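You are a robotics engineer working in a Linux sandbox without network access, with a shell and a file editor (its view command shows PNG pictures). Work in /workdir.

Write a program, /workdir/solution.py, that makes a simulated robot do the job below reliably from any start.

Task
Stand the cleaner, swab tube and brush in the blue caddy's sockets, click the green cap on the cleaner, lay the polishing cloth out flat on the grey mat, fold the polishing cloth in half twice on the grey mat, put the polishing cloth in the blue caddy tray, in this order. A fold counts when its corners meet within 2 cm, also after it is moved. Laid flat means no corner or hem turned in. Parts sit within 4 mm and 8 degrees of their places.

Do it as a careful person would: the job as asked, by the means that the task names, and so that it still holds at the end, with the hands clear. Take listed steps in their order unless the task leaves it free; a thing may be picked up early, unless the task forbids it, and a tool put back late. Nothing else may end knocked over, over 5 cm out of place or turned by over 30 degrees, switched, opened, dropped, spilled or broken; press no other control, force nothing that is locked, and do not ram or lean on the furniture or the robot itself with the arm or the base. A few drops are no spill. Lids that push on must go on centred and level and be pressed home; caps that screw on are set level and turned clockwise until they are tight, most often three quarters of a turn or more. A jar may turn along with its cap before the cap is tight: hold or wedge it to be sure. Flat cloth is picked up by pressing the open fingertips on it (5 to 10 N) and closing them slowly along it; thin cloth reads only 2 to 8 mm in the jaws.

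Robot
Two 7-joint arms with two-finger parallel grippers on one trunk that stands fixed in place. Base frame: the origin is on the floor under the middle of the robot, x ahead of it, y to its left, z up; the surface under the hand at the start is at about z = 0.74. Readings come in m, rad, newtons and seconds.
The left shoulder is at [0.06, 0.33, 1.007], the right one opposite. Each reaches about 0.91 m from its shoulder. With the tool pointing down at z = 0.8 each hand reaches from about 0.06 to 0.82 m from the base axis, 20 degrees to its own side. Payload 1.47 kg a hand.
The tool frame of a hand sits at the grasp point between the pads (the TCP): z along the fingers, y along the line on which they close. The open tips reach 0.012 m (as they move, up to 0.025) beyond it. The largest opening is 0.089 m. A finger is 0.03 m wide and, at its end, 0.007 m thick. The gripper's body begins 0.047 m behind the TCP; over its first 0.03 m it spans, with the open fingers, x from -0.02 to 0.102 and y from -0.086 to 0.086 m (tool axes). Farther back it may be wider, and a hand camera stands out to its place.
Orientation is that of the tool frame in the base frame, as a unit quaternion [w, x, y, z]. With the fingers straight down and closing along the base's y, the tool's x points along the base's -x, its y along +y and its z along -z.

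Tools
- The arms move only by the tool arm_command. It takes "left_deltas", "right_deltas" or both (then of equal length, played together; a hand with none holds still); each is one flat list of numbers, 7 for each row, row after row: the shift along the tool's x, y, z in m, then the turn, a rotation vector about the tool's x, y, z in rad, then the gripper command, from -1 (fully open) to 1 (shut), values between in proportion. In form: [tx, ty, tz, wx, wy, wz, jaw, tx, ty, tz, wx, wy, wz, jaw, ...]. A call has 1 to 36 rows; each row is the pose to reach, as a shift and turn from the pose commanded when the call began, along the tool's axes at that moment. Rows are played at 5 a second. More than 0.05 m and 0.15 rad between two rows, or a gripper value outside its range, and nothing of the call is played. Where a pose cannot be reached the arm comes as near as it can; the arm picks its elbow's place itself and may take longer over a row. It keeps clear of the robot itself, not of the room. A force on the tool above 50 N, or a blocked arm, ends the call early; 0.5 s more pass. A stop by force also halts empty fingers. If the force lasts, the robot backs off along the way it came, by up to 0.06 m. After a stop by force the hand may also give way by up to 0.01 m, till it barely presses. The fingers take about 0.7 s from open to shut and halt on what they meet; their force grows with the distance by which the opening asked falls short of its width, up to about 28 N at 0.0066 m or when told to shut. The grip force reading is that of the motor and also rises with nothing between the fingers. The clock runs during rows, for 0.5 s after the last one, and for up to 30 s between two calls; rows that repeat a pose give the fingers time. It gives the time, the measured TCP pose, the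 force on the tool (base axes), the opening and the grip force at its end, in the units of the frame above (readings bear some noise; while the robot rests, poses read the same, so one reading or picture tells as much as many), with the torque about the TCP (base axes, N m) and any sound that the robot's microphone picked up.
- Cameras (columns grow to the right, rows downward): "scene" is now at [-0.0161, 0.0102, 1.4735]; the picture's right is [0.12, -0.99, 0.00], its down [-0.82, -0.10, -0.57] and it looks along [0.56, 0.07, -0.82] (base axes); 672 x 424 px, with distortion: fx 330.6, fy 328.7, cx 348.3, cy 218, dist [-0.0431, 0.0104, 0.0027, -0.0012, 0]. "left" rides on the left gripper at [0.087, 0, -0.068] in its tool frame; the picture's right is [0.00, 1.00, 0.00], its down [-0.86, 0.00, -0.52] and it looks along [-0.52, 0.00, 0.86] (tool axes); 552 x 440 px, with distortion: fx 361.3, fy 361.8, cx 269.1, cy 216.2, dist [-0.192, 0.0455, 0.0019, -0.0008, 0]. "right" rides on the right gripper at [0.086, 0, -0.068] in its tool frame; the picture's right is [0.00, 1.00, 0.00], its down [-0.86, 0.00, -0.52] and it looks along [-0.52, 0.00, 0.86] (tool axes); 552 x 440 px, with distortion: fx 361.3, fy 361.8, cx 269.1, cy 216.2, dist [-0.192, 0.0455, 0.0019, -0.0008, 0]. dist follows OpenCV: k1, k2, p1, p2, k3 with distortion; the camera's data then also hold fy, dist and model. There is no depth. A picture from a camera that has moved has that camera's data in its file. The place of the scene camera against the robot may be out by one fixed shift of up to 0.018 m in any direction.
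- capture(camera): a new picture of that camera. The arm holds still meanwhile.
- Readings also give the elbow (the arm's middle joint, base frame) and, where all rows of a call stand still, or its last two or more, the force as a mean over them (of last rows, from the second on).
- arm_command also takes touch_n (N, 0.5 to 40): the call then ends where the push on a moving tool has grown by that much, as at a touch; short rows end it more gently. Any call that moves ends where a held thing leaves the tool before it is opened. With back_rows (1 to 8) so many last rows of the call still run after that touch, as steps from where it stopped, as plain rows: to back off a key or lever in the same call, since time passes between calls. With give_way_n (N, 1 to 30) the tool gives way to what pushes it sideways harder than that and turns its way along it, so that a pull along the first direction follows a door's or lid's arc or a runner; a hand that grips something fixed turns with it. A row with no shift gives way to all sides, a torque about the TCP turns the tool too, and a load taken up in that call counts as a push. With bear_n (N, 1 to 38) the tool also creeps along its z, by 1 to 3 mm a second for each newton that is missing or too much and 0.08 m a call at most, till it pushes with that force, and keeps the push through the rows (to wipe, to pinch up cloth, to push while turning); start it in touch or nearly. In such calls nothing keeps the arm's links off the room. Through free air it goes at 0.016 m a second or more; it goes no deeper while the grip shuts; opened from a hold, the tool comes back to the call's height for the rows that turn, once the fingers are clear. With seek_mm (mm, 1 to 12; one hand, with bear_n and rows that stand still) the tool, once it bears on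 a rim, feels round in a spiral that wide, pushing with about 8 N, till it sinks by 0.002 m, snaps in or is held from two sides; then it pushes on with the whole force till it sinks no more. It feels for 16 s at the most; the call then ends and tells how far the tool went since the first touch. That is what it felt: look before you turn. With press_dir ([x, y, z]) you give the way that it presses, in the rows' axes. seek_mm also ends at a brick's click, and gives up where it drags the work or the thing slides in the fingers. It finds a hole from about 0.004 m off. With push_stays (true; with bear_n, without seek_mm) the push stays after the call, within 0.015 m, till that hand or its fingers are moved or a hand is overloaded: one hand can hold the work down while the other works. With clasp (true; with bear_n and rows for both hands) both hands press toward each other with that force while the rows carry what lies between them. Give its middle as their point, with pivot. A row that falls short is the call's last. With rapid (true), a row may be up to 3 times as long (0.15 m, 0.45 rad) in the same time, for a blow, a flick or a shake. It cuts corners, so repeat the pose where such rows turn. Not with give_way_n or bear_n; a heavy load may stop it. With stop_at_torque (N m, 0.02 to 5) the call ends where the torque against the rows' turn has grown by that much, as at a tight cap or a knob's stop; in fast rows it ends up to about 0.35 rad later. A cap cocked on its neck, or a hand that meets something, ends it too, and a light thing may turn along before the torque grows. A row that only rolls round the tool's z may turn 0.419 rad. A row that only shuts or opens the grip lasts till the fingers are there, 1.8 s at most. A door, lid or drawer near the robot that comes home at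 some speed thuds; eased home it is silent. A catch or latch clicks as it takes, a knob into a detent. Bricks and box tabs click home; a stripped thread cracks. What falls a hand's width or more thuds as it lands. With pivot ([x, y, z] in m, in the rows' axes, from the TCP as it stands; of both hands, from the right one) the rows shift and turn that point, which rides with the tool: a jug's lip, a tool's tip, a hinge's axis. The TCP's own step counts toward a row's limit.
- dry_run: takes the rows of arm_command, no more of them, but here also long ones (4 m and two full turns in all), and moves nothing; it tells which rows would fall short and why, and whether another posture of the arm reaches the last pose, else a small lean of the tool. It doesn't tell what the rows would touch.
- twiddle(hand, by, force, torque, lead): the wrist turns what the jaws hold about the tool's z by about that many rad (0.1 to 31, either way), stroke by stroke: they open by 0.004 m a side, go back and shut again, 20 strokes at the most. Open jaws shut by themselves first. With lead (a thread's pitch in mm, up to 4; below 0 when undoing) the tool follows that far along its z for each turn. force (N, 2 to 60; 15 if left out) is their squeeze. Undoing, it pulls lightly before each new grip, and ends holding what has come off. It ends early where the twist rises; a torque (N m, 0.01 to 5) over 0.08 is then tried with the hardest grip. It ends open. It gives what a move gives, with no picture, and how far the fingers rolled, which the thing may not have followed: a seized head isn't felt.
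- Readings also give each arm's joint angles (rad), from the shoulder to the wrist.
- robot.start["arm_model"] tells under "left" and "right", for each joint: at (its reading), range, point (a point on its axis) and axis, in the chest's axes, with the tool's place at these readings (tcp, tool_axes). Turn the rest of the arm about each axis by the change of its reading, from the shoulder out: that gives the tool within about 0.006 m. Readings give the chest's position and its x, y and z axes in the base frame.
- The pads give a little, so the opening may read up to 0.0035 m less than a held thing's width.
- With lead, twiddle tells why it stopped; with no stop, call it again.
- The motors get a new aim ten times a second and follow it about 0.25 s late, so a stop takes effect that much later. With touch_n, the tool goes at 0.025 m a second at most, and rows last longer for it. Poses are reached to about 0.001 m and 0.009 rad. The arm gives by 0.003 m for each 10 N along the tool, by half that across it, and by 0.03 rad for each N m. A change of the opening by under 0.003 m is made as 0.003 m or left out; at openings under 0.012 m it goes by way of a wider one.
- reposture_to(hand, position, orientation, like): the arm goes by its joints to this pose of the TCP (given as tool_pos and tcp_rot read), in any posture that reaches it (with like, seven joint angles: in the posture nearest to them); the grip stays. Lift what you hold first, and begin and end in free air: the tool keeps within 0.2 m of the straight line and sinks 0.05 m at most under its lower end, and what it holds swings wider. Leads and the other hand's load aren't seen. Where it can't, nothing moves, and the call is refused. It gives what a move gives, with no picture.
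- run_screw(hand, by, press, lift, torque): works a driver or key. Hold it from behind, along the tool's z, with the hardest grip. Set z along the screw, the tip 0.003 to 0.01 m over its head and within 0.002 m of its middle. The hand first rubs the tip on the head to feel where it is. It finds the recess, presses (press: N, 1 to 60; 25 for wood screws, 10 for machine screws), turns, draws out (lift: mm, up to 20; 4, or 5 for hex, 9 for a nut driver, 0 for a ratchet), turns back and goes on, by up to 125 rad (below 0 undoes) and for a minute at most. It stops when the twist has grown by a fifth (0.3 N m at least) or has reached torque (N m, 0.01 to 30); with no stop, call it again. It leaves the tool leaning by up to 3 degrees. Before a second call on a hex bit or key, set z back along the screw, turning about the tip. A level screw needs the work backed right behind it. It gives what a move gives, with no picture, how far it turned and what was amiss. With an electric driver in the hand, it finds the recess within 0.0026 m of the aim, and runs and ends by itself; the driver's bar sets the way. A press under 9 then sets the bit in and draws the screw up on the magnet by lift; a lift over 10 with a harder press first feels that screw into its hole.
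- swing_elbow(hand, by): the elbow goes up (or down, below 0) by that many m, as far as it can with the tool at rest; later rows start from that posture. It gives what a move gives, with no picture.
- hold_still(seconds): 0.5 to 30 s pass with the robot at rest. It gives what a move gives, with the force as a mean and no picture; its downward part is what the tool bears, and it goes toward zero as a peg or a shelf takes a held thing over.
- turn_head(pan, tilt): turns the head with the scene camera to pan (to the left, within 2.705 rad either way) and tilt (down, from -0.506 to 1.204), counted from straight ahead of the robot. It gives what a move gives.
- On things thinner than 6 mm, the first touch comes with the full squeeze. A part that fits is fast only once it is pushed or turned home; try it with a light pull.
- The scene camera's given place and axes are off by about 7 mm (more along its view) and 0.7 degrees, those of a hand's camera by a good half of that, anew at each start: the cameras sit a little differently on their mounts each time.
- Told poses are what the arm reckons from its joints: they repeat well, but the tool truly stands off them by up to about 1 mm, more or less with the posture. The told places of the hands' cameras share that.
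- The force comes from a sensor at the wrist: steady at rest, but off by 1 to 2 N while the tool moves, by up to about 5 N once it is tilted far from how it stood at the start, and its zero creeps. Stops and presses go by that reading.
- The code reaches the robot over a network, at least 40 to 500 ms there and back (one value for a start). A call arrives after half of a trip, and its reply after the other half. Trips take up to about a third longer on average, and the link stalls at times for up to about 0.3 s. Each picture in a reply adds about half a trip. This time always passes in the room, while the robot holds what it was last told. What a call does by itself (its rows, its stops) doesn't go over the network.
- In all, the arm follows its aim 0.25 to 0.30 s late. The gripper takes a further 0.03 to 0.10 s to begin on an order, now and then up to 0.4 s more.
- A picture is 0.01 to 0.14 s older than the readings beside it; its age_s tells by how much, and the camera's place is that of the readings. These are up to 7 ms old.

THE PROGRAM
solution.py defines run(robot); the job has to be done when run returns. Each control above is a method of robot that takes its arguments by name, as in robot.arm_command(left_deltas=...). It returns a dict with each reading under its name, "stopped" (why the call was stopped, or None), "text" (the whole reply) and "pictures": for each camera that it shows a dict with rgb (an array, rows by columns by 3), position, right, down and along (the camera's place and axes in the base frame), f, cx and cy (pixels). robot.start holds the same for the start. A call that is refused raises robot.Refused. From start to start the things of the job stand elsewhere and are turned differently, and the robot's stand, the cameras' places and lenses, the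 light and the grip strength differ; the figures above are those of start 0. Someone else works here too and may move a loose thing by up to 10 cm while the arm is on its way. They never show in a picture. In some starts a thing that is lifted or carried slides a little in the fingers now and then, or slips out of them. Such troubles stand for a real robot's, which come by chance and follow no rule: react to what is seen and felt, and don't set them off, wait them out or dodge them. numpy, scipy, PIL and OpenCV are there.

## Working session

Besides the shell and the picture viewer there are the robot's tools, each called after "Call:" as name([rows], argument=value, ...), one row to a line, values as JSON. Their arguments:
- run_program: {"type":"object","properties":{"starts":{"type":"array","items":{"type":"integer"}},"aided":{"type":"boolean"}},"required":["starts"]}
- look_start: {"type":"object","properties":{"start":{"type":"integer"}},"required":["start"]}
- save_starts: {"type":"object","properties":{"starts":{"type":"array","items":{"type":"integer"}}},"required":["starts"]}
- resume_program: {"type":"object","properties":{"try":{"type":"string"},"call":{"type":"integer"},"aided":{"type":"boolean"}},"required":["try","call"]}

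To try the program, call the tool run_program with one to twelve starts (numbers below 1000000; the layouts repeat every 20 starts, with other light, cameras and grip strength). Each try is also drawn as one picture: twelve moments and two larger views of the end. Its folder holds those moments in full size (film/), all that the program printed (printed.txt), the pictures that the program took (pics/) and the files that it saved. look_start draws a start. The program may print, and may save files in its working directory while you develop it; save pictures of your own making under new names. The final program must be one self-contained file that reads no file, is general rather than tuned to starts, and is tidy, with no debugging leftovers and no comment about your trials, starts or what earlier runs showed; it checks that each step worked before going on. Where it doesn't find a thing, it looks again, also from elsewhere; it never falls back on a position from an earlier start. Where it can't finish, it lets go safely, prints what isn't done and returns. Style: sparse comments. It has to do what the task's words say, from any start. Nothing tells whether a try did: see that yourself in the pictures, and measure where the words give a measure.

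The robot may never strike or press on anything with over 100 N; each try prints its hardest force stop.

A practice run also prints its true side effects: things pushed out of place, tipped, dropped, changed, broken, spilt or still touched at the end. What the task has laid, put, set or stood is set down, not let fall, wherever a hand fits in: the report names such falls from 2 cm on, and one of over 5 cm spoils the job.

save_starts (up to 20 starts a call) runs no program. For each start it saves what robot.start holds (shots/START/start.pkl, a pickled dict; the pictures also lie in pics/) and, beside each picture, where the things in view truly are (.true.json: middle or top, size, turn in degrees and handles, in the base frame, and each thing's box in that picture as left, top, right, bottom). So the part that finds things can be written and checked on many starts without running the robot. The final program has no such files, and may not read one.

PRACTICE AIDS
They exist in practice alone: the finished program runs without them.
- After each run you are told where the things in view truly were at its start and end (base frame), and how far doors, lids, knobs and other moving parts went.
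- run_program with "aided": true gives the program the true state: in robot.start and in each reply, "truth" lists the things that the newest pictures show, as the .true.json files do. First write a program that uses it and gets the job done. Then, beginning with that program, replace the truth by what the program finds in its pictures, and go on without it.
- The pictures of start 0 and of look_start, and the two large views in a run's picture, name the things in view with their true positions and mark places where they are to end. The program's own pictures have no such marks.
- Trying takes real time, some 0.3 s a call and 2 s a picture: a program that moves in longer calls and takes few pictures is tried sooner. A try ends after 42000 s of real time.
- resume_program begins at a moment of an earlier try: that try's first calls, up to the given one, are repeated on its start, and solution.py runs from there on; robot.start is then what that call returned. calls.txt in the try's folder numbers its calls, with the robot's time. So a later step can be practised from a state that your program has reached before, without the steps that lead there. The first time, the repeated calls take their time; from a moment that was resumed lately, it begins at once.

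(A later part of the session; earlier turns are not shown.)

```bash
cd /workdir && cat src/e_cloth.py
```

```text
# ---------------------------------------------------------------- handling the cloth

PINCH_GAP = 0.036
HOLDING = 0.0007
WRIST_TRAVEL = 2.85


class Spot:
    """Where to pinch, and the direction of the ridge that the pinch raises."""

    def __init__(self, xy, ridge):
        self.xy, self.ridge = np.asarray(xy, float), unit(np.asarray(ridge, float))


def corner_spot(corner):
    return Spot(corner.tip + (0.03 if corner.angle > 72 else 0.04) * corner.inward, corner.inward)


def tip_spot(outline, tip):
    inward = unit(outline.ring[np.linalg.norm(outline.ring - tip, axis=1) < 0.06].mean(0) - tip)
    return Spot(tip + 0.032 * inward, inward)


def hem_spot(corner, k):
    along = unit(corner.ends[k] - corner.tip)
    inward = perp(along) * (1 - 2 * k)
    return Spot(corner.tip + np.clip(corner.lengths[k] - 0.03, 0.045, 0.11) * along + 0.014 * inward, inward)


class Cloth:
    """The moves that the hands make with the cloth.

    Held cloth is carried through stations (ahead, left, up, swing) in the mat's frame: the place of
    the middle between the fingertips, and how far the held line is turned from lying across the mat.
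    """

    def __init__(self, bench):
        self.bench, self.mat = bench, bench.mat
        self.left, self.right = bench.hands
        self.where = self.mat.point(0, 0.2)[:2]
        self.yaws, self.span, self.swing = {}, 0.0, 0.0

    def view(self, hand, where, turn=0.0, slant=0.12, height=0.46):
        aim = lifted(where, self.mat.z)
        yaw = nearest_turn(self.mat.angle + np.pi + turn, hand.easy_yaw(aim))
        self.bench.alone(hand, hand.leaned(hand.viewpoint(aim, height, yaw, slant)))
        return Outline(hand.look(), where, self.mat.z + 0.001)

    def look(self, hand=None):
        for _ in range(3):
            where = self.where
            outline = self.view(hand or (self.left if self.mat.local(where)[1] > -0.15 else self.right), where)
            if not outline.corners:
                raise Unfinished("the cloth is not in sight")
            self.where = outline.centre
            if np.abs(self.where - where).max() < 0.06:
                break
        return outline

    def grip_pose(self, hand, spot, swing, stations, partner=None, gap=PINCH_GAP):
        """The pose for a pinch, with a yaw that lets the wrist follow the stations."""
        def cost(yaw):
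            strain = max([abs(yaw - hand.easy_yaw(spot.xy))] + [
                abs(yaw - swing + s[3] - hand.easy_yaw(self.mat.point(s[0], s[1] + 0.12 * hand.side * bool(partner))))
                for s in stations])
            facing = -heading(yaw) @ unit(partner.xy - spot.xy) if partner else 0
            return strain + 9 * (strain > WRIST_TRAVEL) + 1.3 * facing
        yaw = min(bearing(spot.ridge) + np.pi * np.arange(-3, 4), key=cost)
        return hand.tips_at(lifted(spot.xy, self.mat.z), yaw, gap, limit=0.645)

    def pinch(self, poses):
        """Press the open fingertips on the cloth, close them slowly and lift a little."""
        def above(hand, up, aside=0.0):
            pose = poses[hand]
            return hand.leaned(hand.at(pose, xy=pose[:2] + aside * hand.side * self.mat.left, z=pose[2] + up), 0.645)
        if len(poses) == 1:
            hand, = poses
            stop = self.bench.alone(hand, above(hand, 0.1), above(hand, 0.008))
        else:
            stop = self.bench.move({h: [self.bench.raised(h), above(h, 0.13, 0.06), above(h, 0.06), above(h, 0.008)]
                                    for h in poses})
        if stop:
            log('STOP', stop)
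            return False
        closing = [1] * 7 + [0.83, 0.67, 0.5, 0.33, 0.17, 0, 0, 0]
        self.bench.move({h: [h.at(gap=p[6] * t) for t in closing] for h, p in poses.items()}, bear_n=8)
        self.bench.move({h: [h.at(z=h.position[2] + 0.03)] for h in poses}, step=0.015)
        for hand in poses:
            hand.busy = True
        log('PINCH', [h.width for h in poses])
        return self.holds()

    def holds(self):
        return all(hand.width > HOLDING for hand in self.bench.hands if hand.busy)

    def take_up(self, swing=None):
        """Begin to carry what is pinched."""
        hands = [hand for hand in self.bench.hands if hand.busy]
        line = hands[0].tips[:2] - hands[-1].tips[:2]
        self.span = np.linalg.norm(line)
        self.swing = nearest_turn(bearing(line) - bearing(self.mat.left), 0.0) if swing is None else swing
        self.yaws = {hand: hand.pose[3] - self.swing for hand in hands}
        return self.mat.local((hands[0].tips + hands[-1].tips) / 2)

    def carry(self, *stations, step=0.04, **options):
        def pose(hand, ahead, left, up, swing):
            aside = hand.side * self.span / 2 * perp(heading(self.mat.angle + swing))
            return hand.tips_at(self.mat.point(ahead, left, up) + lifted(aside, 0), self.yaws[hand] + swing, 0.0)
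        stop = self.bench.move({h: [pose(h, *s) for s in stations] for h in self.yaws}, step=step, **options)
        if stop and not options: log('STOP', stop)
        return stop

    def hoist(self, left, up):
        """Lift the cloth with both hands until it hangs across the mat, and pull it taut."""
        start, end = np.r_[self.take_up(), 0.03, self.swing], np.array([-0.1, left, up, 0.0])
        self.span = min(self.span - 0.012, 0.26)
        self.carry(*[np.r_[start + (end - start) * t] + [0, 0, 0.25 * up * np.sin(np.pi * t), 0]
                     for t in (0.2, 0.4, 0.6, 0.8, 1)])
        self.span = 0.42
        self.carry(end, step=0.008, touch_n=2.2)
        self.span = np.linalg.norm(self.left.tips - self.right.tips) - 0.007
        log('SPAN', self.span, self.left.width, self.right.width)

    def comb(self, left, hang, *onwards):
        """Hang the cloth in front of the table and draw it up over the edge, which straightens its hem."""
        edge = self.bench.edge
        self.carry((edge - 0.03, left, hang + 0.04, 0), (edge - 0.03, left, 0.55 * hang, 0))
        if self.carry((edge + 0.03, left, 0.48 * hang, 0), *onwards, step=0.025):
            self.carry(onwards[-1], step=0.025)

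    def lay(self, left, hang, end):
        self.comb(left, hang, (end - 0.15, left, 0.2 * hang, 0), (end - 0.03, left, 0.013, 0), (end, left, 0.004, 0))

    def release(self, gap=0.04):
        hands = [hand for hand in self.bench.hands if hand.busy]
        if hands:
            self.bench.move({h: [h.at(gap=gap * t) for t in (0.25, 0.5, 0.75, 1, 1)]
                             + [h.at(gap=gap, z=h.position[2] + 0.02)] for h in hands})
        for hand in hands:
            hand.busy = False

    def pinch_pair(self, a, b, left=0.0):
        """Pinch two spots, each with the hand that suits it."""
        def share(pair):
            spots = dict(zip(self.bench.hands, pair))
            swing = nearest_turn(bearing(pair[0].xy - pair[1].xy) - bearing(self.mat.left), 0.0)
            stations = [(self.bench.edge - 0.03, left, 0, 0), (0.12, left, 0, 0)]
            poses = {h: self.grip_pose(h, s, swing, stations, spots[self.bench.other(h)]) for h, s in spots.items()}
            return abs(swing) + 6 * max(np.linalg.norm(p[4:6]) for p in poses.values()), poses
        return self.pinch(min(map(share, ((a, b), (b, a))), key=lambda s: s[0])[1])

    def stroke(self, anchor, aim, length):
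        """Hold the cloth down at anchor and wipe a fingertip outwards to aim, which turns a flap out."""
        way = unit(aim - anchor)
        hand = self.left if way @ self.mat.left > 0 else self.right
        holder = self.bench.other(hand)
        yaws = bearing(way) + 2 * np.pi * np.arange(-1, 2)
        easy = holder.easy_yaw(anchor)
        yaw = np.clip(min(yaws, key=lambda y: abs(y - easy)), easy - 2.4, easy + 2.4)
        hold = holder.tips_at(lifted(anchor, self.mat.z), yaw, PINCH_GAP, limit=0.645)
        yaw = nearest_turn(bearing(perp(way)), hand.easy_yaw(aim), np.pi)
        start, end = [hand.tips_at(lifted(aim + d * way, self.mat.z + 0.0015), yaw, 0.0, limit=0.645)
                      for d in (-length, 0.018)]
        stop = self.bench.move({
            holder: [self.bench.raised(holder), holder.at(hold, xy=anchor - 0.05 * way, z=hold[2] + 0.1),
                     holder.at(hold, z=hold[2] + 0.006)],
            hand: [self.bench.raised(hand), hand.leaned(hand.at(start, xy=start[:2] + 0.05 * way, z=start[2] + 0.1)),
                   hand.at(start, z=start[2] + 0.03)]})
        if stop:
            log('STOP', stop)
            return
        holder.grip([PINCH_GAP] * 6, bear_n=12, push_stays=True)
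        hand.go(start, start, end, step=0.015)
        self.bench.move({h: [h.at(z=h.position[2] + 0.04)] for h in self.bench.hands})

    def press(self, lines, force=3.0, seconds=0.0):
        """Press each hand's shut fingers on the start of its line and slide them to its end."""
        def pose(hand, k, up):
            a, b = lines[hand]
            yaw = nearest_turn(bearing(perp(b - a)), hand.easy_yaw(a), np.pi)
            return hand.tips_at(lifted(lines[hand][k], self.mat.z + up), yaw, 0.0, limit=0.645)
        if len(lines) == 1:
            hand, = lines
            stop = self.bench.alone(hand, pose(hand, 0, 0.08), pose(hand, 0, 0.008))
        else:
            stop = self.bench.move({h: [self.bench.raised(h), pose(h, 0, 0.08), pose(h, 0, 0.008)] for h in lines})
        if stop:
            log('STOP', stop)
            return
        low = 0.001 - 0.0003 * force
        self.bench.move({h: [pose(h, 0, 0.003), pose(h, 0, low), pose(h, 0, low), pose(h, 1, low)] for h in lines}, step=0.01)
        if seconds:
            self.bench.call("hold_still", seconds=seconds)
        self.bench.move({h: [h.at(z=h.position[2] + 0.04)] for h in lines})


class Spreading(Cloth):
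    """From a heap to a flat square."""

    def draw_out(self, spot):
        """Hang the cloth from one spot and lay it out at full length. The left hand keeps hold."""
        pose = self.grip_pose(self.left, spot, 0.0, [])
        if not self.pinch({self.left: pose}):
            return False
        self.take_up(pose[3] - nearest_turn(self.mat.angle, self.left.easy_yaw(self.mat.centre), np.pi))
        here = self.mat.local(self.left.tips)
        self.carry((*here, 0.3, self.swing), (-0.03, -0.12, 0.43, 0), (-0.03, -0.12, 0.43, 0))
        self.carry((-0.03, -0.12, 0.4, 0), (-0.03, -0.07, 0.365, 0), (-0.03, 0.26, 0.03, 0), (-0.03, 0.29, 0.015, 0), step=0.025)
        self.where = self.mat.point(-0.03, 0.05)[:2]
        return self.holds()

    def tail_spot(self, outline, head):
        """A point on a hem near the end opposite head, well off the line between the two."""
        tail = outline.farthest(head)
        line = unit(tail - head)
        options = [hem_spot(c, k) for c in outline.corners for k in (0, 1)
                   if np.linalg.norm(c.tip - tail) < 0.03 and c.lengths[k] > 0.05]
        options = [s for s in options if np.linalg.norm(s.xy - head) > 0.2]
        return max(options, key=lambda s: abs((s.xy - head) @ perp(line)), default=tip_spot(outline, tail))

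    def open_up(self, spot):
        """Lay the cloth so that its lowest corners come out."""
        if self.draw_out(spot):
            outline = self.view(self.right, self.mat.point(-0.02, 0.0)[:2]); log('SEE tail')
            if outline.corners:
                tail = self.tail_spot(outline, self.left.tips[:2])
                pose = self.grip_pose(self.right, tail, 0.0, [(self.bench.edge, 0.04, 0, 0)], Spot(self.left.tips[:2], (1, 0)))
                if self.pinch({self.right: pose}):
                    self.hoist(0.04, 0.33)
                    self.lay(0.04, 0.26, 0.1)
                    self.where = self.mat.point(0.0, 0.04)[:2]
        self.release()

    def lay_by_hem(self, a, b):
        """Hang the cloth from two neighbouring corners and lay it on the mat."""
        if self.pinch_pair(corner_spot(a), corner_spot(b)):
            flipped = perp(self.left.tips[:2] - self.right.tips[:2]) @ a.inward < 0
            log('FLIP', flipped)
            self.hoist(0.0, 0.31)
            self.lay(0.0, 0.27, 0.085 if flipped else 0.12)
            self.where = self.mat.centre
        self.release()

    def hem_cost(self, hem):
        a, b = hem
        far = max(min(np.linalg.norm(c.tip - h.shoulder[:2]) for h in self.bench.hands) for c in hem)
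        return (1 - abs(self.mat.left @ unit(a.tip - b.tip)) + 60 * max(a.blunt, b.blunt)
                + 20 * max(far - 0.7, 0) + (abs(a.angle - 90) + abs(b.angle - 90)) / 100)

    def turned_in(self, outline, hem):
        """Where the two corners opposite this hem should be, for those that are not there."""
        a, b = hem
        inward = perp(unit(b.tip - a.tip))
        missing = []
        for corner, k in ((a, 1), (b, 0)):
            side = unit(corner.ends[k] - corner.tip) if corner.lengths[k] > 0.12 else inward
            place = corner.tip + (CLOTH_SIDE - 0.005) * unit(side if side @ inward > 0.95 else inward)
            found = outline.corner_near(place, 0.035)
            if not (found and found.angle < 108 and found.blunt < 0.008
                    and np.linalg.norm(found.tip - corner.tip) > CLOTH_SIDE - 0.024):
                missing.append(place)
        return missing

    def turn_out(self, outline, hem, missing):
        middle = (hem[0].tip + hem[1].tip) / 2
        inward = perp(unit(hem[1].tip - hem[0].tip))
        for place in missing:
            if len(missing) == 2:
                self.stroke(middle + 0.035 * inward, place + 0.018 * unit(sum(missing) - 2 * place), 0.125)
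            else:
                self.stroke(place + 0.29 * unit(middle + CLOTH_SIDE / 2 * inward - place), place, 0.125)

    def smooth(self, outline):
        """Draw the wrinkles out along both diagonals."""
        tips = outline.quad()
        for pair in sorted((tips[0::2], tips[1::2]), key=lambda p: -np.linalg.norm(p[0] - p[1])):
            a, b = sorted(pair, key=lambda p: -p @ self.mat.left)
            way = unit(a - b)
            self.press({self.left: (a - 0.045 * way, a - 0.012 * way), self.right: (b + 0.045 * way, b + 0.012 * way)})

    def is_flat(self, outline, share):
        tips = outline.quad()
        corners = [outline.corner_near(tip, 0.012) for tip in tips]
        return (outline.area > share * CLOTH_SIDE ** 2
                and all(c and c.angle < 108 and c.blunt < 0.008 for c in corners)
                and np.linalg.norm(tips - np.roll(tips, 1, 0), axis=1).min() > CLOTH_SIDE - 0.02
                and np.abs(self.mat.local(outline.ring)).max() < MAT_SIDE / 2 + 0.015)

    def spread(self):
        wiped = smoothed = 9
        laid_from = 0.0
        for _ in range(24):
            outline = self.look()
            hems = sorted(outline.hems(), key=self.hem_cost)
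            q = outline.quad(); gaps('area %.4f' % outline.area, [(int(c.angle), int(1000 * c.blunt), [int(100 * l) for l in c.lengths]) for c in outline.corners if c.angle < 125], len(hems), np.round(1000 * np.linalg.norm(q - np.roll(q, 1, 0), axis=1)))
            if self.is_flat(outline, 0.9 if smoothed else 0.93):
                return outline
            if _tm.time() - _T0 > BUDGET: break
            open_ = hems and outline.area > 0.7 * CLOTH_SIDE ** 2
            hem = min(hems, key=lambda h: len(self.turned_in(outline, h)) + 0.1 * self.hem_cost(h), default=None)
            missing = self.turned_in(outline, hem) if open_ else []
            if missing and wiped < 2:
                wiped += 1; log('ACT wipe', missing)
                self.turn_out(outline, hem, missing)
            elif open_ and not missing and smoothed < 2:
                smoothed += 1; log('ACT smooth')
                self.smooth(outline)
            elif hems and (open_ or outline.area > laid_from + 0.008):
                wiped, smoothed, laid_from = 0, 0, outline.area; log('ACT hem')
                self.lay_by_hem(*hems[0])
            else:
                wiped, smoothed, laid_from = 9, 9, 0.0; log('ACT open')
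                self.open_up(tip_spot(outline, outline.farthest(outline.centre)))
        raise Unfinished("the cloth is not laid flat")


class Folding(Spreading):
    """Each fold lifts the cloth by its middle line, so that both halves hang alike."""

    def corner_heights(self, outline):
        """The corners in space, from this picture and a second one from the side."""
        second = self.view(self.left, outline.centre, np.pi / 2, 0.45, 0.42)
        points = []
        for tip, other in zip(outline.quad(), second.quad()):
            rays = [(o.view.origin, unit(lifted(p, o.z) - o.view.origin)) for o, p in ((outline, tip), (second, other))]
            across = [np.eye(3) - np.outer(ray, ray) for _, ray in rays]
            points.append(np.linalg.solve(sum(across), sum(a @ origin for a, (origin, _) in zip(across, rays))))
        return np.array(points)

    def fold_once(self, tips):
        a, b = (tips[0] + tips[1]) / 2, (tips[2] + tips[3]) / 2
        across = unit(b - a)
        spots = Spot(a + INSET * across, perp(tips[1] - tips[0])), Spot(b - INSET * across, perp(tips[2] - tips[3]))
        if self.pinch_pair(*spots):
            self.hoist(0.0, 0.19)
            self.lay(0.0, 0.15, 0.04)
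            self.where = self.mat.point(-0.03, 0)[:2]
        self.release(0.03)

    def fold_again(self, outline, under):
        """The half on side under (1 left, -1 right) ends at the bottom, and the fold towards the tray."""
        tips = outline.quad()
        spot = Spot(tips.mean(0), perp(tips[2] + tips[3] - tips[0] - tips[1]))
        yaw = nearest_turn(bearing(spot.ridge), np.pi, np.pi)
        if self.pinch({self.left: self.left.tips_at(lifted(spot.xy, self.mat.z), yaw, GAP2)}):
            self.take_up(yaw - self.mat.angle - np.pi + under * np.pi / 2)
            self.carry((*self.mat.local(spot.xy), 0.17, self.swing), step=0.025)
            arc = [(-0.13 + 0.135 * np.sin(t), 0.03 + 0.14 * np.cos(t), 0.06 - 0.012 * t, -t) for t in np.linspace(0, np.pi / 2, 7)]
            self.comb(0.17, 0.15, *arc, (0.005, -0.08, 0.015, -np.pi / 2), (0.005, -0.11, 0.008, -np.pi / 2))
            self.where = self.mat.point(0, -0.05)[:2]
        self.release(0.03)

    def stow(self, outline, tray):
        """One finger pins the stack while the other pushes its fold up against it; then draw it into the tray."""
        hand, tips = self.right, outline.quad()
        fold = (tips[0] + tips[1]) / 2
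        out = -perp(unit(tips[1] - tips[0]))
        yaw = nearest_turn(bearing(perp(out)), -np.pi, np.pi)

        def pose(gap, up):
            return hand.tips_at(lifted(fold + (0.004 - PINCH_GAP + gap / 2) * out, self.mat.z + up), yaw, gap, -0.08 * out, 0.645)
        self.bench.alone(hand, pose(PINCH_GAP, 0.08), pose(PINCH_GAP, 0.008))
        hand.grip([PINCH_GAP] * 7, bear_n=8)
        low = hand.tips[2] - self.mat.z - 0.002
        hand.go(*[pose(gap, low) for gap in np.r_[np.linspace(PINCH_GAP, 0, 9), 0, 0]])
        hand.go(hand.at(z=self.mat.z + 0.05), step=0.015)
        hand.busy = True; log('PINCH', hand.width)
        if self.holds():
            self.take_up(yaw - self.mat.angle + np.pi)
            ahead, left = self.mat.local(tray) - [0.01, 0]
            self.carry((ahead, left + 0.15, 0.045, 0), (ahead, left + 0.03, 0.045, 0), (ahead, left - 0.053, 0.015, 0), step=0.025)
            self.where = tray
        self.release(0.045)
```

```bash
cd /workdir && cat src/c_cloth_see.py src/d_bench.py src/b_mat.py src/c_caddy.py
```

```text
# ---------------------------------------------------------------- seeing the cloth

CLOTH_SIDE = 0.30


def yellowness(rgb):
    """About 1 on the cloth, 0 elsewhere, and in proportion across its outline."""
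    rgb = cv2.GaussianBlur(rgb.astype(np.float32), (0, 0), 0.6)
    red, green, blue = np.moveaxis(rgb, -1, 0)
    excess = np.minimum(red, green) - blue
    sure = (excess > 0.25 * rgb.max(-1) + 4) & (green > 0.68 * red) & (green < 1.2 * red)
    weight = cv2.erode(sure.astype(np.float32), np.ones((3, 3)))
    level = cv2.blur(excess * weight, (9, 9)) / (cv2.blur(weight, (9, 9)) + 1e-6)
    edge = np.clip(excess / np.maximum(level, 20), 0, 1) * (level > 0)
    return np.maximum(edge, weight)


class Corner:
    """A bend of the outline: its tip, the two edges leaving it, and where they stop running straight."""

    def __init__(self, ring, index):
        arms = [ring[(index + way * np.arange(1, 330)) % len(ring)] for way in (1, -1)]
        middles = [arm[6:36].mean(0) for arm in arms]
        self.edges = [np.linalg.svd(arm[6:36] - m, full_matrices=False)[2][0] for arm, m in zip(arms, middles)]
        self.edges = [e * np.sign(e @ (m - ring[index])) for e, m in zip(self.edges, middles)]
        self.angle = np.degrees(np.arccos(np.clip(self.edges[0] @ self.edges[1], -1, 1)))
        self.inward = unit(self.edges[0] + self.edges[1])
        run = np.linalg.lstsq(np.array([self.edges[0], -self.edges[1]]).T, middles[1] - middles[0], rcond=None)[0]
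        self.tip = ring[index]
        self.blunt = np.linalg.norm(middles[0] + run[0] * self.edges[0] - self.tip)
        self.ends = []
        for arm in arms:
            for n in range(12, len(arm), 3):
                if np.abs((arm[6:n] - arm[6]) @ perp(unit(arm[n] - arm[6]))).max() > 0.002 + 0.00002 * n:
                    break
            self.ends.append(arm[n - 5])
        self.lengths = [np.linalg.norm(end - self.tip) for end in self.ends]
        self.square = 72 < self.angle < 108 and min(self.lengths) > 0.03 and self.blunt < 0.008


class Outline:
    """The cloth's outline on the table top, counter-clockwise in steps of 1 mm."""

    CELL = 0.001

    def __init__(self, view, centre, z):
        self.view, self.z = view, z
        self.grid = plan_grid(centre, 0.4, self.CELL, z)
        plan = view.sample(yellowness(view.rgb), self.grid)
        mask = cv2.morphologyEx((plan > 0.5).astype(np.uint8), cv2.MORPH_OPEN, np.ones((3, 3)))
        contours = cv2.findContours(mask, cv2.RETR_EXTERNAL, cv2.CHAIN_APPROX_NONE)[0]
        contour = max(contours, key=cv2.contourArea, default=np.zeros((1, 1, 2), np.int32))
        self.mask = cv2.drawContours(np.zeros_like(mask), [contour], -1, 1, -1)
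        self.area = self.mask.sum() * self.CELL ** 2
        self.corners = []
        if self.area < 0.004:
            return
        self.centre = self.grid[self.mask > 0].mean(0)[:2]
        ring = ndimage.gaussian_filter1d(self.grid[contour[:, 0, 1], contour[:, 0, 0], :2], 1.5, 0, mode="wrap")
        if cv2.contourArea(ring.astype(np.float32), True) < 0:
            ring = ring[::-1]
        run = np.r_[0, np.cumsum(np.linalg.norm(np.diff(ring, axis=0), axis=1))]
        self.ring = ring = np.stack([np.interp(np.arange(0, run[-1], 0.001), run, c) for c in ring.T], -1)
        before, after = ring - np.roll(ring, 16, 0), np.roll(ring, -16, 0) - ring
        turn = np.arctan2(np.sum(perp(before.T).T * after, 1), np.sum(before * after, 1))
        peaks = (turn == ndimage.maximum_filter1d(turn, 31, mode="wrap")) & (turn > 0.6)
        self.corners = [Corner(ring, i) for i in np.flatnonzero(peaks)]

    def farthest(self, origin):
        return self.ring[np.argmax(np.linalg.norm(self.ring - origin, axis=1))]

    def corner_near(self, xy, within=0.025):
        near = [c for c in self.corners if np.linalg.norm(c.tip - xy) < within]
        return min(near, key=lambda c: np.linalg.norm(c.tip - xy), default=None)

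    def hems(self):
        """Pairs of square corners that one whole hem joins."""
        square = [c for c in self.corners if c.square]
        return [(a, b) for a in square for b in square
                if -0.03 < np.linalg.norm(b.tip - a.tip) - CLOTH_SIDE < 0.012
                and min(a.edges[0] @ unit(b.tip - a.tip), b.edges[1] @ unit(a.tip - b.tip)) > 0.96]

    def box(self):
        """Corners of the smallest rectangle round the outline."""
        return cv2.boxPoints(cv2.minAreaRect(self.ring.astype(np.float32) * 1000)) / 1000.0

    def quad(self):
        """The four outermost points, counter-clockwise from the near right one."""
        box = self.box()
        tips = [self.ring[np.argmax(self.ring @ (unit(box[k] - box[k - 1]) + unit(box[k] - box[k - 3])))]
                for k in range(4)]
        return np.array(sorted(tips, key=lambda p: bearing(p - self.centre)))


# ---------------------------------------------------------------- the bench

class Bench(Rig):
    """The robot at its bench: knows the mat, and where the hands wait."""

    mat = None
    edge = -0.23

    def other(self, hand):
        return self.right if hand is self.left else self.left

    def parked(self, hand):
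        return hand.at(xy=(0.38, self.mat.centre[1] + hand.side * 0.38), z=1.02, yaw=hand.side * 2.7,
                       tilt=(0, 0), gap=OPEN)

    def raised(self, hand):
        return hand.leaned(hand.at(z=max(hand.position[2], self.mat.z + 0.15)))

    def park(self, *hands):
        return self.move({h: [self.raised(h), self.parked(h)] for h in hands})

    def alone(self, hand, *poses):
        """Take one hand through these poses while the other, unless it is busy, makes room."""
        other = self.other(hand)
        paths = {hand: [self.raised(hand), *poses]}
        if not other.busy and np.linalg.norm(other.position - self.parked(other)[:3]) > 0.02:
            paths[hand].insert(0, self.raised(hand))
            paths[other] = [self.raised(other)] + [self.parked(other)] * (len(poses) + 1)
        return self.move(paths) and hand.go(*poses)

    def survey(self):
        self.mat = rough_mat(View(self.state['pictures']['scene']), 0.74)
        self.park(*self.hands)
        shots = []
        for h in self.hands:
            shots.append([])
            for turn, height, slant in ((0, 0.42, 0.1), (-1.3, 0.40, 0.35), (0.0, 0.30, 0.45), (1.3, 0.34, 0.0)):
                m = self.mat.point()
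                h.go(h.leaned(h.viewpoint(m, height, h.easy_yaw(m) + turn * h.side, slant)))
                v = h.look(); shots[-1].append(v.picture)
                if len(shots[0]) == 1: self.mat = rough_mat(v, 0.74)
            self.park(h)
        self.mat, mounts = calibrate(shots, self.mat)
        self.left.mount, self.right.mount = mounts
        log('MAT', self.mat.centre, self.mat.z, self.mat.angle, *mounts)
        self.mat.z = 0.74


# ---------------------------------------------------------------- the mat

MAT_SIDE = 0.36


class Mat:
    """The grey mat; its frame (ahead, left, up from its middle) is the frame of the work."""

    def __init__(self, x, y, z, angle):
        self.centre, self.z, self.angle = np.array([x, y]), z, angle
        self.ahead = heading(angle)
        self.left = perp(self.ahead)

    def point(self, ahead=0.0, left=0.0, up=0.0):
        return lifted(self.centre + ahead * self.ahead + left * self.left, self.z + up)

    def local(self, xy):
        return (np.asarray(xy)[..., :2] - self.centre) @ np.array([self.ahead, self.left]).T


def plan_grid(centre, half, cell, z):
    """Points of a level square, x along the rows and y along the columns."""
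    steps = np.arange(-half, half + cell / 2, cell)
    return lifted(np.stack(np.meshgrid(steps, steps, indexing="ij"), -1) + np.asarray(centre)[:2], z)


def chroma(rgb):
    rgb = np.asarray(rgb, np.float32)
    return np.ptp(rgb, axis=-1) / (rgb.max(-1) + 8)


def rough_mat(view, z):
    """The square that is plain grey inside and lighter all round, or None."""
    cell, best = 0.005, (0.0, None)
    grid = plan_grid((0.55, 0.0), 0.6, cell, z)
    plan = view.sample(view.rgb, grid).astype(np.float32)
    light = np.log(plan.mean(-1) + 5)
    plain = ((chroma(plan) < 0.3) & (plan.mean(-1) > 35)).astype(np.float32)
    along = np.linspace(-0.16, 0.16, 17)
    for angle in np.radians(np.arange(-20, 21, 4)):
        score = np.zeros_like(light)
        for normal in (heading(angle + k * np.pi / 2) for k in range(4)):
            def shifted(image, out, side):
                return np.roll(image, tuple(-np.rint((out * normal + side * perp(normal)) / cell).astype(int)), (0, 1))
            for side in along:
                inner, outer = MAT_SIDE / 2 - 0.008, MAT_SIDE / 2 + 0.008
                step = np.clip(shifted(light, outer, side) - shifted(light, inner, side), -0.3, 0.3) / 0.3
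                score += step * shifted(plain, outer, side) * shifted(plain, inner, side) / (4 * len(along))
        where = np.unravel_index(np.argmax(score), score.shape)
        if score[where] > best[0]:
            best = (score[where], Mat(*grid[where], angle))
    return best[1] if best[0] > 0.4 else None


def mat_edge_pixels(view, mat, search):
    """Pixels on the mat's four edges, and the edge that each belongs to."""
    pixels, edges = [], []
    across = np.arange(-search - 0.004, search + 0.004, 0.0005)
    for k in range(4):
        normal = heading(mat.angle + k * np.pi / 2)
        feet = mat.centre + MAT_SIDE / 2 * normal + np.linspace(-0.168, 0.168, 43)[:, None] * perp(normal)
        strips = view.sample(view.rgb.astype(np.float32), lifted(feet[:, None] + across[:, None] * normal, mat.z))
        slopes = ndimage.gaussian_filter1d(strips.mean(-1), 2.0, order=1)
        for foot, strip, slope in zip(feet, strips, slopes):
            i = 8 + int(np.argmax(slope[8:-8]))
            inner, outer = strip[i - 8], strip[i + 8]
            if inner.mean() > 35 and 1.2 < outer.mean() / inner.mean() < 2.6 and chroma([inner, outer]).max() < 0.3:
                weight = np.maximum(slope[i - 6:i + 7] - 0.3 * slope[i], 0)
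                offset = weight @ across[i - 6:i + 7] / weight.sum()
                pixels.append(view.project(lifted(foot + offset * normal, mat.z)))
                edges.append(k)
    return np.reshape(pixels, (-1, 2)), np.array(edges, int)


def calibrate(pictures, mat):
    """Fit the mat and each camera's mount to the mat's edges. pictures: one list for each camera."""
    def mount(x, n):
        return x[5 + 6 * n:11 + 6 * n]

    def misfit(x, found):
        errors = []
        for n, picture, (pixels, edges) in found:
            normals = heading(x[3] + edges * np.pi / 2).T
            points = View(picture, mount(x, n)).on_plane(pixels, x[2])[:, :2]
            errors.append((np.sum((points - x[:2]) * normals, 1) - MAT_SIDE / 2 - x[4]) / 0.0004)
        spread = np.r_[0.001, np.tile([0.004] * 3 + [0.008] * 3, len(pictures))]
        return np.concatenate(errors + [x[4:] / spread])

    x = np.r_[mat.centre, mat.z, mat.angle, np.zeros(1 + 6 * len(pictures))]
    for search in (0.035, 0.012, 0.004):
        found = [(n, p, mat_edge_pixels(View(p, mount(x, n)), Mat(*x[:4]), search))
                 for n, shots in enumerate(pictures) for p in shots]
        fit = least_squares(misfit, x, args=(found,), loss="cauchy", f_scale=search * 250, x_scale=0.001)
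        x = fit.x
    good = np.abs(fit.fun) < 2.5
    if good.sum() < 50 * len(found) or good.mean() < 0.7:
        return None, []
    return Mat(*x[:4]), [mount(x, n) for n in range(len(pictures))]


# ---------------------------------------------------------------- seeing the caddy

RIM_HEIGHT, FLOOR_HEIGHT = 0.032, 0.004


def blueness(rgb):
    red, green, blue = np.moveaxis(np.asarray(rgb, np.float32), -1, 0)
    return (blue - red) / (blue + 8)


def fit_ring(view, guess, z, radius, search=0.012):
    """Centre of a socket's bright rim of this outer radius near guess, or None."""
    cell = 0.0005
    grid = plan_grid(guess, search + radius + 0.002, cell, z)
    plan = view.sample(view.rgb.astype(np.float32), grid)
    light = np.log(plan.mean(-1) + 5)
    distance = np.linalg.norm(plan_grid((0, 0), radius + 0.001, cell, 0), axis=-1)
    rim, bore = np.abs(distance - radius + 0.0016) < 0.001, np.abs(distance - radius + 0.0062) < 0.001
    score = cv2.filter2D(light, -1, rim / rim.sum() - bore / bore.sum())
    score *= cv2.filter2D((blueness(plan) > 0.2).astype(np.float32), -1, rim / rim.sum()) ** 4
    score[np.linalg.norm(grid[..., :2] - guess[:2], axis=-1) > search] = 0
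    centre = grid[np.unravel_index(np.argmax(score), score.shape)][:2]
    spokes = heading(np.linspace(0, 2 * np.pi, 72, endpoint=False)).T
    radii = np.arange(radius - 0.008, radius - 0.001, 0.0001)
    profile = view.sample(view.rgb.mean(-1).astype(np.float32), lifted(centre + spokes[:, None] * radii[:, None], z))
    slope = ndimage.gaussian_filter1d(profile, 4, order=1)
    points = centre + spokes * radii[slope.argmax(1), None]
    fit = least_squares(lambda c: np.linalg.norm(points - c[:2], axis=1) - c[2], np.r_[centre, radius - 0.004],
                        loss="cauchy", f_scale=0.0003)
    if score.max() < 0.15 or np.mean(np.abs(fit.fun) < 0.0007) < 0.55:
        return None
    return fit.x[:2]
```

```bash
cd /workdir && for s in 0 3 4 6 8 10; do echo "=== $s"; grep -n -E "ACT|PINCH|SPAN|STOP|FLIP|area" runs/019_start$s/log.txt | cut -c1-170 | head -50; done
```

```text
=== 0
78:[68] SEE area 0.0230 0.27 [ 69.  76. 154. 131.] [142. 139.] z [ 1. 15.  3.  1.] [(118, 2, [4, 8]), (121, 3, [10, 4]), (111, 3, [2, 8])] 0 [172.  82. 196. 122.]
79:[68] ACT open
83:[71] PINCH [0.0032]
92:[78] PINCH [0.0019]
97:[80] SPAN 0.2138371072880377 0.0032 0.0019
107:[85] SEE area 0.0582 0.68 [158. 276. 223. 166.] [299. 263.] z [ 1.  9. 18.  2.] [(92, 1, [18, 15]), (104, 5, [2, 26]), (72, 4, [8, 3]), (94, 4, [18, 5])] 0 [214. 271.
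108:[85] ACT open
112:[88] PINCH [0.0024]
121:[95] PINCH [0.004]
126:[97] SPAN 0.22416961851501577 0.0024 0.004
138:[104] SEE area 0.0329 0.39 [219. 236. 115. 112.] [271.  31.] z [18.  1. 14. 27.] [(107, 2, [9, 21]), (94, 3, [6, 9]), (86, 1, [15, 4]), (103, 4, [3, 6]), (92, 5, [2, 
139:[104] ACT open
143:[107] PINCH [0.0024]
152:[114] PINCH [0.0024]
157:[116] SPAN 0.26296317944839565 0.0024 0.0024
167:[121] SEE area 0.0572 0.67 [218. 254. 116. 283.] [368. 189.] z [4. 3. 4. 3.] [(95, 2, [13, 28]), (107, 3, [1, 3]), (89, 1, [28, 21])] 1 [281. 138. 301. 242.]
168:[121] ACT hem
175:[124] PINCH [0.0, 0.0019]
181:[127] SEE area 0.0562 0.67 [217. 256. 122. 288.] [376. 188.] z [ 5.  3. 11.  2.] [(79, 3, [3, 28]), (123, 0, [23, 13]), (88, 2, [2, 3]), (83, 1, [28, 21])] 1 [285. 14
182:[127] ACT open
186:[130] PINCH [0.0099]
195:[137] PINCH [0.0024]
200:[139] SPAN 0.33147363468793795 0.0096 0.0024
210:[144] SEE area 0.0401 0.47 [279. 238. 162. 194.] [347.  60.] z [ 9.  4. 15.  2.] [(104, 2, [4, 4]), (50, 5, [1, 3]), (88, 0, [19, 24])] 0 [277. 240. 352.  17.]
211:[144] ACT open
215:[147] PINCH [0.0048]
224:[154] PINCH [0.0008]
229:[156] SPAN 0.24473912211767518 0.0035 0.0008
239:[161] SEE area 0.0411 0.49 [279. 256. 132. 198.] [314.  70.] z [4. 5. 6. 2.] [(93, 2, [10, 3]), (31, 10, [2, 4]), (90, 1, [19, 21])] 0 [237. 114. 236. 257.]
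240:[161] ACT open
244:[164] PINCH [0.0032]
253:[171] PINCH [0.0035]
258:[173] SPAN 0.3124955422897653 0.0035 0.0035
268:[178] SEE area 0.0394 0.47 [268. 246. 258. 289.] [347.  36.] z [1. 6. 9. 2.] [(47, 5, [2, 4]), (19, 22, [1, 3]), (89, 1, [26, 18])] 0 [282. 347.  38. 239.]
=== 3
74:[66] SEE area 0.0222 0.26 [ 75.  77. 191. 153.] [181. 143.] z [ 1. 14.  1.  1.] [(112, 2, [4, 1]), (78, 4, [6, 8]), (92, 1, [3, 4]), (96, 5, [3, 5])] 0 [167. 121. 194.
75:[66] ACT open
79:[69] PINCH [0.0024]
88:[76] PINCH [0.0041]
93:[78] SPAN 0.23988147237850374 0.0024 0.0041
105:[85] SEE area 0.0339 0.4 [154.  78. 286. 231.] [322.  82.] z [14.  1.  1.  7.] [(89, 3, [5, 4]), (77, 2, [3, 4]), (87, 1, [3, 5]), (94, 3, [11, 3]), (87, 1, [4, 11])]
106:[85] ACT open
110:[88] PINCH [0.0036]
119:[95] PINCH [0.0024]
124:[97] SPAN 0.3235675666900483 0.0036 0.0024
136:[104] SEE area 0.0234 0.28 [158. 105. 254. 228.] [346.  56.] z [9. 2. 1. 1.] [(40, 7, [5, 2]), (124, 5, [3, 3]), (92, 4, [2, 3])] 0 [345.   6. 339.  75.]
137:[104] ACT open
141:[107] PINCH [0.0029]
150:[114] PINCH [0.0029]
155:[116] SPAN 0.339575002880111 0.0029 0.0029
165:[121] SEE area 0.0401 0.48 [285. 247. 283. 246.] [415.  48.] z [10.  1.  1.  1.] [(80, 5, [2, 15]), (106, 5, [32, 2]), (71, 3, [4, 2]), (103, 1, [2, 14]), (108, 2, [1
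166:[121] ACT open
170:[124] PINCH [0.0031]
179:[131] PINCH [0.0029]
184:[133] SPAN 0.28866247009928453 0.0031 0.0029
194:[138] SEE area 0.0573 0.66 [186. 186. 161. 286.] [346. 160.] z [12.  4.  8.  8.] [(83, 3, [13, 28]), (120, 3, [25, 13]), (124, 4, [4, 2]), (89, 1, [28, 21])] 1 [286. 
195:[138] ACT hem
202:[141] PINCH [0.0, 0.0024]
208:[144] SEE area 0.0571 0.67 [264. 247. 166. 284.] [406. 157.] z [ 7.  4. 12. 11.] [(62, 2, [6, 2]), (121, 3, [25, 12]), (56, 4, [4, 2]), (81, 1, [26, 23])] 0 [284. 132
209:[144] ACT open
213:[147] PINCH [0.0024]
222:[154] PINCH [0.0]
230:[159] SEE area 0.0333 0.39 [208. 253. 124. 174.] [376.  51.] z [3. 2. 9. 1.] [(120, 1, [4, 20]), (71, 1, [13, 4]), (107, 1, [20, 4]), (43, 12, [1, 3])] 0 [328.  64. 3
231:[159] ACT open
235:[162] PINCH [0.0048]
244:[169] PINCH [0.0024]
249:[171] SPAN 0.29553693034631395 0.0048 0.0024
259:[176] SEE area 0.0383 0.45 [250. 252. 238. 291.] [400.  54.] z [ 1.  3. 11.  5.] [(81, 3, [4, 29]), (121, 3, [28, 3]), (44, 4, [4, 2]), (89, 1, [29, 19])] 1 [289.  39
=== 4
76:[67] SEE area 0.0216 0.25 [ 65.  77. 153. 124.] [135. 139.] z [1. 2. 1. 1.] [(112, 4, [4, 2]), (115, 4, [5, 3]), (121, 5, [2, 9]), (115, 4, [2, 4])] 0 [178.  93. 185. 
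77:[67] ACT open
81:[70] PINCH [0.0036]
90:[77] PINCH [0.0024]
95:[79] SPAN 0.20976517525315044 0.0036 0.0024
105:[84] SEE area 0.0587 0.68 [207. 222. 198. 192.] [300. 278.] z [1. 1. 1. 1.] [(87, 2, [22, 24]), (113, 6, [21, 1]), (100, 8, [1, 2]), (94, 1, [24, 16])] 0 [248. 234. 2
106:[84] ACT open
110:[87] PINCH [0.0056]
119:[94] PINCH [0.0015]
124:[96] SPAN 0.25442851930867466 0.0036 0.0015
134:[101] SEE area 0.0601 0.69 [296. 134. 182. 211.] [316. 209.] z [1. 2. 2. 1.] [(90, 2, [13, 29]), (90, 3, [5, 2]), (93, 1, [29, 19])] 1 [292. 158. 257. 229.]
135:[101] ACT hem
142:[104] PINCH [0.0, 0.0024]
148:[107] SEE area 0.0579 0.67 [281. 134. 184. 221.] [318. 200.] z [2. 1. 1. 1.] [(65, 1, [6, 3]), (89, 3, [5, 2]), (85, 1, [27, 19])] 0 [278. 155. 264. 236.]
149:[107] ACT open
153:[110] PINCH [0.0024]
162:[117] PINCH [0.0027]
167:[119] SPAN 0.328889358419869 0.0027 0.0027
177:[124] SEE area 0.0402 0.48 [268. 277. 261. 291.] [415.  31.] z [1. 8. 4. 1.] [(65, 9, [2, 4]), (78, 9, [6, 1]), (40, 12, [4, 6]), (107, 3, [2, 21])] 0 [390.  41. 399.
178:[124] ACT open
182:[127] PINCH [0.0036]
191:[134] PINCH [0.002]
196:[136] SPAN 0.3044561948445086 0.0036 0.002
206:[141] SEE area 0.0424 0.5 [271. 265. 230. 293.] [375.  64.] z [ 1. 10.  1.  1.] [(64, 10, [2, 29]), (9, 85, [4, 5]), (92, 1, [28, 23])] 0 [290.  68. 313. 264.]
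207:[141] ACT open
211:[144] PINCH [0.0036]
220:[151] PINCH [0.0024]
225:[153] SPAN 0.2738148197918863 0.0036 0.0024
235:[158] SEE area 0.0308 0.37 [270. 260. 121. 140.] [364.  36.] z [ 1. 10. 10.  1.] [(38, 12, [2, 8]), (10, 73, [3, 4]), (90, 1, [9, 24])] 0 [344.  91. 319.  34.]
236:[158] ACT open
240:[161] PINCH [0.0036]
249:[168] PINCH [0.0024]
254:[170] SPAN 0.32053034396407204 0.0036 0.0024
264:[175] SEE area 0.0424 0.5 [276. 267. 225. 293.] [386.  69.] z [ 4. 10.  1.  1.] [(78, 6, [2, 29]), (97, 7, [6, 2]), (10, 67, [3, 4]), (91, 1, [29, 20])] 0 [290.  66. 
265:[175] ACT open
269:[178] PINCH [0.0032]
278:[185] PINCH [0.002]
283:[187] SPAN 0.27111233472304225 0.0032 0.002
293:[192] SEE area 0.0537 0.62 [275. 265. 120. 278.] [373. 180.] z [ 1.  9. 38.  1.] [(58, 9, [6, 28]), (118, 11, [3, 1]), (12, 65, [2, 4]), (91, 0, [28, 19])] 0 [285. 15
=== 6
74:[66] SEE area 0.0203 0.24 [ 59.  67. 194. 173.] [181. 124.] z [ 1. 11.  1.  7.] [(101, 1, [5, 3]), (74, 7, [2, 6]), (112, 12, [1, 2]), (115, 7, [1, 6]), (105, 5, [2, 4
75:[66] ACT open
79:[69] PINCH [0.0024]
88:[76] PINCH [0.0019]
93:[78] SPAN 0.2770072023223804 0.0024 0.0019
103:[83] SEE area 0.0478 0.56 [238. 293. 293. 235.] [393.  88.] z [ 1.  1.  1. 13.] [(48, 13, [4, 29]), (94, 5, [3, 2]), (89, 2, [12, 3]), (92, 3, [29, 20])] 1 [290. 290.
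104:[83] ACT hem
111:[86] PINCH [0.0024, 0.0]
117:[89] SEE area 0.0486 0.57 [236. 291. 291. 237.] [410.  90.] z [ 1.  1.  3. 13.] [(45, 15, [4, 29]), (73, 5, [28, 2]), (83, 1, [28, 28])] 0 [288. 121. 289. 289.]
118:[89] ACT open
122:[92] PINCH [0.0032]
131:[99] PINCH [0.006]
136:[101] SPAN 0.28409440896169386 0.0032 0.0065
146:[106] SEE area 0.0254 0.3 [222. 274. 139. 121.] [337. 139.] z [10.  6.  1. 12.] [(90, 1, [5, 24]), (100, 4, [4, 2]), (114, 2, [3, 4]), (119, 4, [13, 2]), (36, 14, [3,
147:[106] ACT open
151:[109] PINCH [0.0036]
160:[116] PINCH [0.0065]
165:[118] SPAN 0.3085834057950915 0.0048 0.0065
175:[123] SEE area 0.0373 0.44 [271. 278. 135. 255.] [412. 189.] z [16.  2.  5.  1.] [(54, 6, [5, 7]), (9, 78, [3, 8]), (93, 2, [9, 18])] 0 [410.   4. 415.  11.]
176:[123] ACT open
180:[126] PINCH [0.0029]
189:[133] PINCH [0.0029]
194:[135] SPAN 0.26717996084843765 0.0029 0.0029
206:[142] SEE area 0.0274 0.32 [272. 184. 177. 113.] [360. 110.] z [ 8. 19.  7.  1.] [(109, 3, [3, 15]), (86, 1, [4, 4]), (41, 8, [2, 5])] 0 [332.  59. 322.  54.]
207:[142] ACT open
211:[145] PINCH [0.0029]
220:[152] PINCH [0.0024]
225:[154] SPAN 0.3217370774294291 0.0029 0.0024
235:[159] SEE area 0.0407 0.48 [277. 205. 228. 249.] [364.  80.] z [5. 5. 2. 1.] [(95, 2, [24, 21]), (62, 7, [2, 1]), (1, 456, [1, 2])] 0 [335.  21. 363.  91.]
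236:[159] ACT open
240:[162] PINCH [0.0043]
249:[169] PINCH [0.0019]
254:[171] SPAN 0.24705482587168864 0.0032 0.0019
264:[176] SEE area 0.0528 0.61 [283. 141. 239. 243.] [356. 154.] z [ 8.  1.  6. 14.] [(79, 2, [12, 28]), (102, 3, [4, 7]), (30, 17, [2, 2]), (121, 3, [2, 14]), (121, 3, [
=== 8
74:[66] SEE area 0.0245 0.28 [ 80.  79. 200. 172.] [197. 146.] z [ 1. 20.  1. 19.] [(78, 4, [3, 4]), (82, 3, [6, 9])] 0 [181. 118. 195. 127.]
75:[66] ACT open
79:[69] PINCH [0.0023]
88:[76] PINCH [0.0017]
93:[78] SPAN 0.24966079644670341 0.0027 0.0021
103:[83] SEE area 0.0430 0.51 [264. 179. 292. 218.] [372. 102.] z [3. 1. 1. 1.] [(90, 2, [9, 5]), (69, 6, [2, 2]), (110, 1, [4, 6]), (90, 3, [12, 4]), (91, 2, [5, 12])] 1
104:[83] ACT hem
111:[86] PINCH [0.0021, 0.0]
117:[89] SEE area 0.0423 0.5 [265. 189. 288. 208.] [378.  98.] z [10.  1. 11.  1.] [(82, 2, [10, 5]), (58, 7, [2, 3]), (118, 0, [4, 5]), (85, 0, [11, 4]), (93, 1, [5, 11]
118:[89] ACT open
122:[92] PINCH [0.0027]
131:[99] PINCH [0.0021]
136:[101] SPAN 0.26823195821677925 0.0032 0.0021
146:[106] SEE area 0.0504 0.59 [208. 270. 244. 199.] [363.  90.] z [ 1.  1. 12.  4.] [(85, 5, [3, 1]), (67, 1, [4, 5]), (94, 1, [25, 18])] 0 [265. 296.  95. 247.]
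147:[106] ACT open
151:[109] PINCH [0.0032]
160:[116] PINCH [0.0023]
165:[118] SPAN 0.29534322897875215 0.0027 0.0023
177:[125] SEE area 0.0502 0.59 [296. 154. 269. 245.] [406. 252.] z [ 1. 32. 22.  1.] [(88, 2, [7, 20]), (106, 5, [3, 2]), (42, 3, [2, 8]), (92, 1, [26, 19])] 1 [292.  78.
178:[125] ACT hem
185:[128] PINCH [0.0, 0.0021]
191:[131] SEE area 0.0504 0.59 [286. 155. 268. 260.] [407. 247.] z [ 7. 32. 26.  6.] [(80, 1, [7, 28]), (110, 4, [3, 2]), (38, 4, [3, 4]), (79, 2, [28, 5])] 1 [286. 177. 
192:[131] ACT open
196:[134] PINCH [0.0032]
205:[141] PINCH [0.0023]
210:[143] SPAN 0.3301771589840438 0.0032 0.0023
220:[148] SEE area 0.0374 0.45 [265. 245. 273. 269.] [373.  20.] z [7. 1. 3. 1.] [(95, 0, [4, 4]), (31, 14, [3, 4]), (104, 1, [1, 23])] 0 [327.  47. 349.  68.]
221:[148] ACT open
225:[151] PINCH [0.0036]
234:[158] PINCH [0.0023]
239:[160] SPAN 0.32454670533735946 0.004 0.0023
249:[165] SEE area 0.0352 0.42 [276. 279. 262. 266.] [363.   5.] z [8. 2. 1. 1.] [(44, 11, [3, 4]), (24, 16, [4, 4]), (91, 2, [20, 22])] 0 [327.  47. 362.  68.]
250:[165] ACT open
254:[168] PINCH [0.0027]
263:[175] PINCH [0.0021]
268:[177] SPAN 0.27744814107381105 0.0032 0.0021
278:[182] SEE area 0.0629 0.74 [273. 265. 139. 297.] [400. 245.] z [6. 3. 4. 1.] [(88, 0, [18, 29]), (107, 0, [25, 18]), (23, 20, [3, 3]), (92, 1, [29, 21])] 1 [293. 185.
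=== 10
74:[66] SEE area 0.0244 0.28 [ 77.  77. 195. 173.] [195. 145.] z [ 1. 14.  1.  1.] [(110, 0, [4, 1]), (83, 4, [6, 8])] 0 [187.  97. 207. 123.]
75:[66] ACT open
79:[69] PINCH [0.0023]
88:[76] PINCH [0.0023]
93:[78] SPAN 0.2636356449958583 0.0023 0.0023
103:[83] SEE area 0.0484 0.58 [231. 294. 291. 257.] [387.  74.] z [4. 1. 1. 7.] [(88, 1, [4, 29]), (124, 1, [4, 3]), (70, 10, [2, 5]), (67, 9, [14, 2]), (90, 3, [29, 19])
104:[83] ACT hem
111:[86] PINCH [0.0, 0.0023]
117:[89] SEE area 0.0504 0.59 [225. 286. 287. 256.] [403.  76.] z [14.  1.  1.  7.] [(76, 2, [3, 7]), (110, 2, [3, 7]), (92, 3, [22, 3]), (82, 2, [27, 28])] 2 [284. 284. 
118:[89] ACT open
122:[92] PINCH [0.0023]
131:[99] PINCH [0.0016]
136:[101] SPAN 0.3255269862725984 0.0023 0.0016
146:[106] SEE area 0.0578 0.68 [288. 282. 143. 287.] [401. 159.] z [11.  1. 10.  1.] [(93, 1, [12, 28]), (118, 2, [27, 12]), (63, 2, [5, 3]), (87, 1, [28, 26])] 1 [287. 1
147:[106] ACT hem
154:[109] PINCH [0.0, 0.0021]
160:[112] SEE area 0.0575 0.67 [285. 281. 150. 287.] [411. 155.] z [11.  1. 15.  1.] [(77, 3, [12, 28]), (119, 4, [28, 12]), (75, 2, [8, 3]), (79, 1, [28, 28])] 2 [285. 1
161:[112] ACT open
165:[115] PINCH [0.0023]
174:[122] PINCH [0.0028]
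179:[124] SPAN 0.290449986498514 0.0028 0.0028
189:[129] SEE area 0.0469 0.55 [284. 271. 129. 284.] [383. 173.] z [ 7.  1. 11.  1.] [(76, 2, [5, 28]), (111, 5, [2, 5]), (48, 3, [6, 6]), (87, 1, [28, 23])] 1 [283.  56.
190:[129] ACT hem
197:[132] PINCH [0.0, 0.0023]
203:[135] SEE area 0.0476 0.56 [282. 277. 135. 288.] [396. 173.] z [ 5.  1. 15.  1.] [(74, 1, [5, 28]), (61, 2, [6, 7]), (81, 2, [28, 23])] 1 [287.  67. 340. 278.]
204:[135] ACT open
208:[138] PINCH [0.0021]
217:[145] PINCH [0.0016]
222:[147] SPAN 0.26016366475467567 0.0021 0.0016
232:[152] SEE area 0.0766 0.89 [230. 297. 293. 274.] [408. 362.] z [4. 1. 6. 3.] [(92, 0, [25, 29]), (94, 1, [17, 25]), (57, 6, [28, 2]), (91, 1, [29, 28])] 1 [294. 257. 
233:[152] ACT hem
240:[155] PINCH [0.0, 0.0023]
246:[158] SEE area 0.0762 0.87 [228. 287. 293. 291.] [414. 358.] z [11.  1.  7.  2.] [(79, 4, [25, 28]), (93, 1, [17, 25]), (83, 1, [23, 7]), (83, 2, [28, 5])] 3 [287. 25
247:[158] ACT wipe [array([ 0.3201, -0.1638])]
257:[164] SEE area 0.0757 0.87 [226. 285. 294. 289.] [416. 353.] z [9. 1. 6. 3.] [(81, 0, [25, 20]), (93, 1, [17, 25]), (80, 1, [24, 7]), (86, 1, [24, 28])] 3 [283. 253. 
258:[164] ACT wipe [array([ 0.6532, -0.1341])]
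272:[173] SEE area 0.0712 0.83 [215. 285. 274. 288.] [394. 356.] z [9. 1. 7. 3.] [(83, 1, [24, 12]), (92, 1, [21, 24]), (80, 0, [15, 6]), (85, 3, [26, 20])] 3 [283. 243. 
273:[173] ACT smooth
289:[181] SEE area 0.0742 0.84 [218. 283. 290. 289.] [393. 367.] z [6. 1. 6. 4.] [(86, 0, [24, 20]), (93, 2, [18, 24]), (86, 2, [28, 7]), (89, 2, [28, 28])] 3 [282. 246. 
290:[181] ACT smooth
306:[189] SEE area 0.0743 0.85 [214. 285. 290. 288.] [394. 364.] z [5. 1. 6. 2.] [(85, 0, [24, 22]), (92, 1, [20, 24]), (87, 1, [28, 7]), (87, 2, [28, 28])] 3 [282. 242. 
307:[189] ACT hem
314:[192] PINCH [0.0021, 0.0021]
315:[192] FLIP True
320:[194] SPAN 0.23379342510164985 0.0021 0.0021
330:[199] SEE area 0.0722 0.83 [206. 270. 214. 296.] [351. 353.] z [25.  4.  1.  4.] [(88, 1, [23, 29]), (105, 2, [3, 5]), (102, 3, [24, 1]), (86, 3, [29, 23])] 1 [294. 2
```

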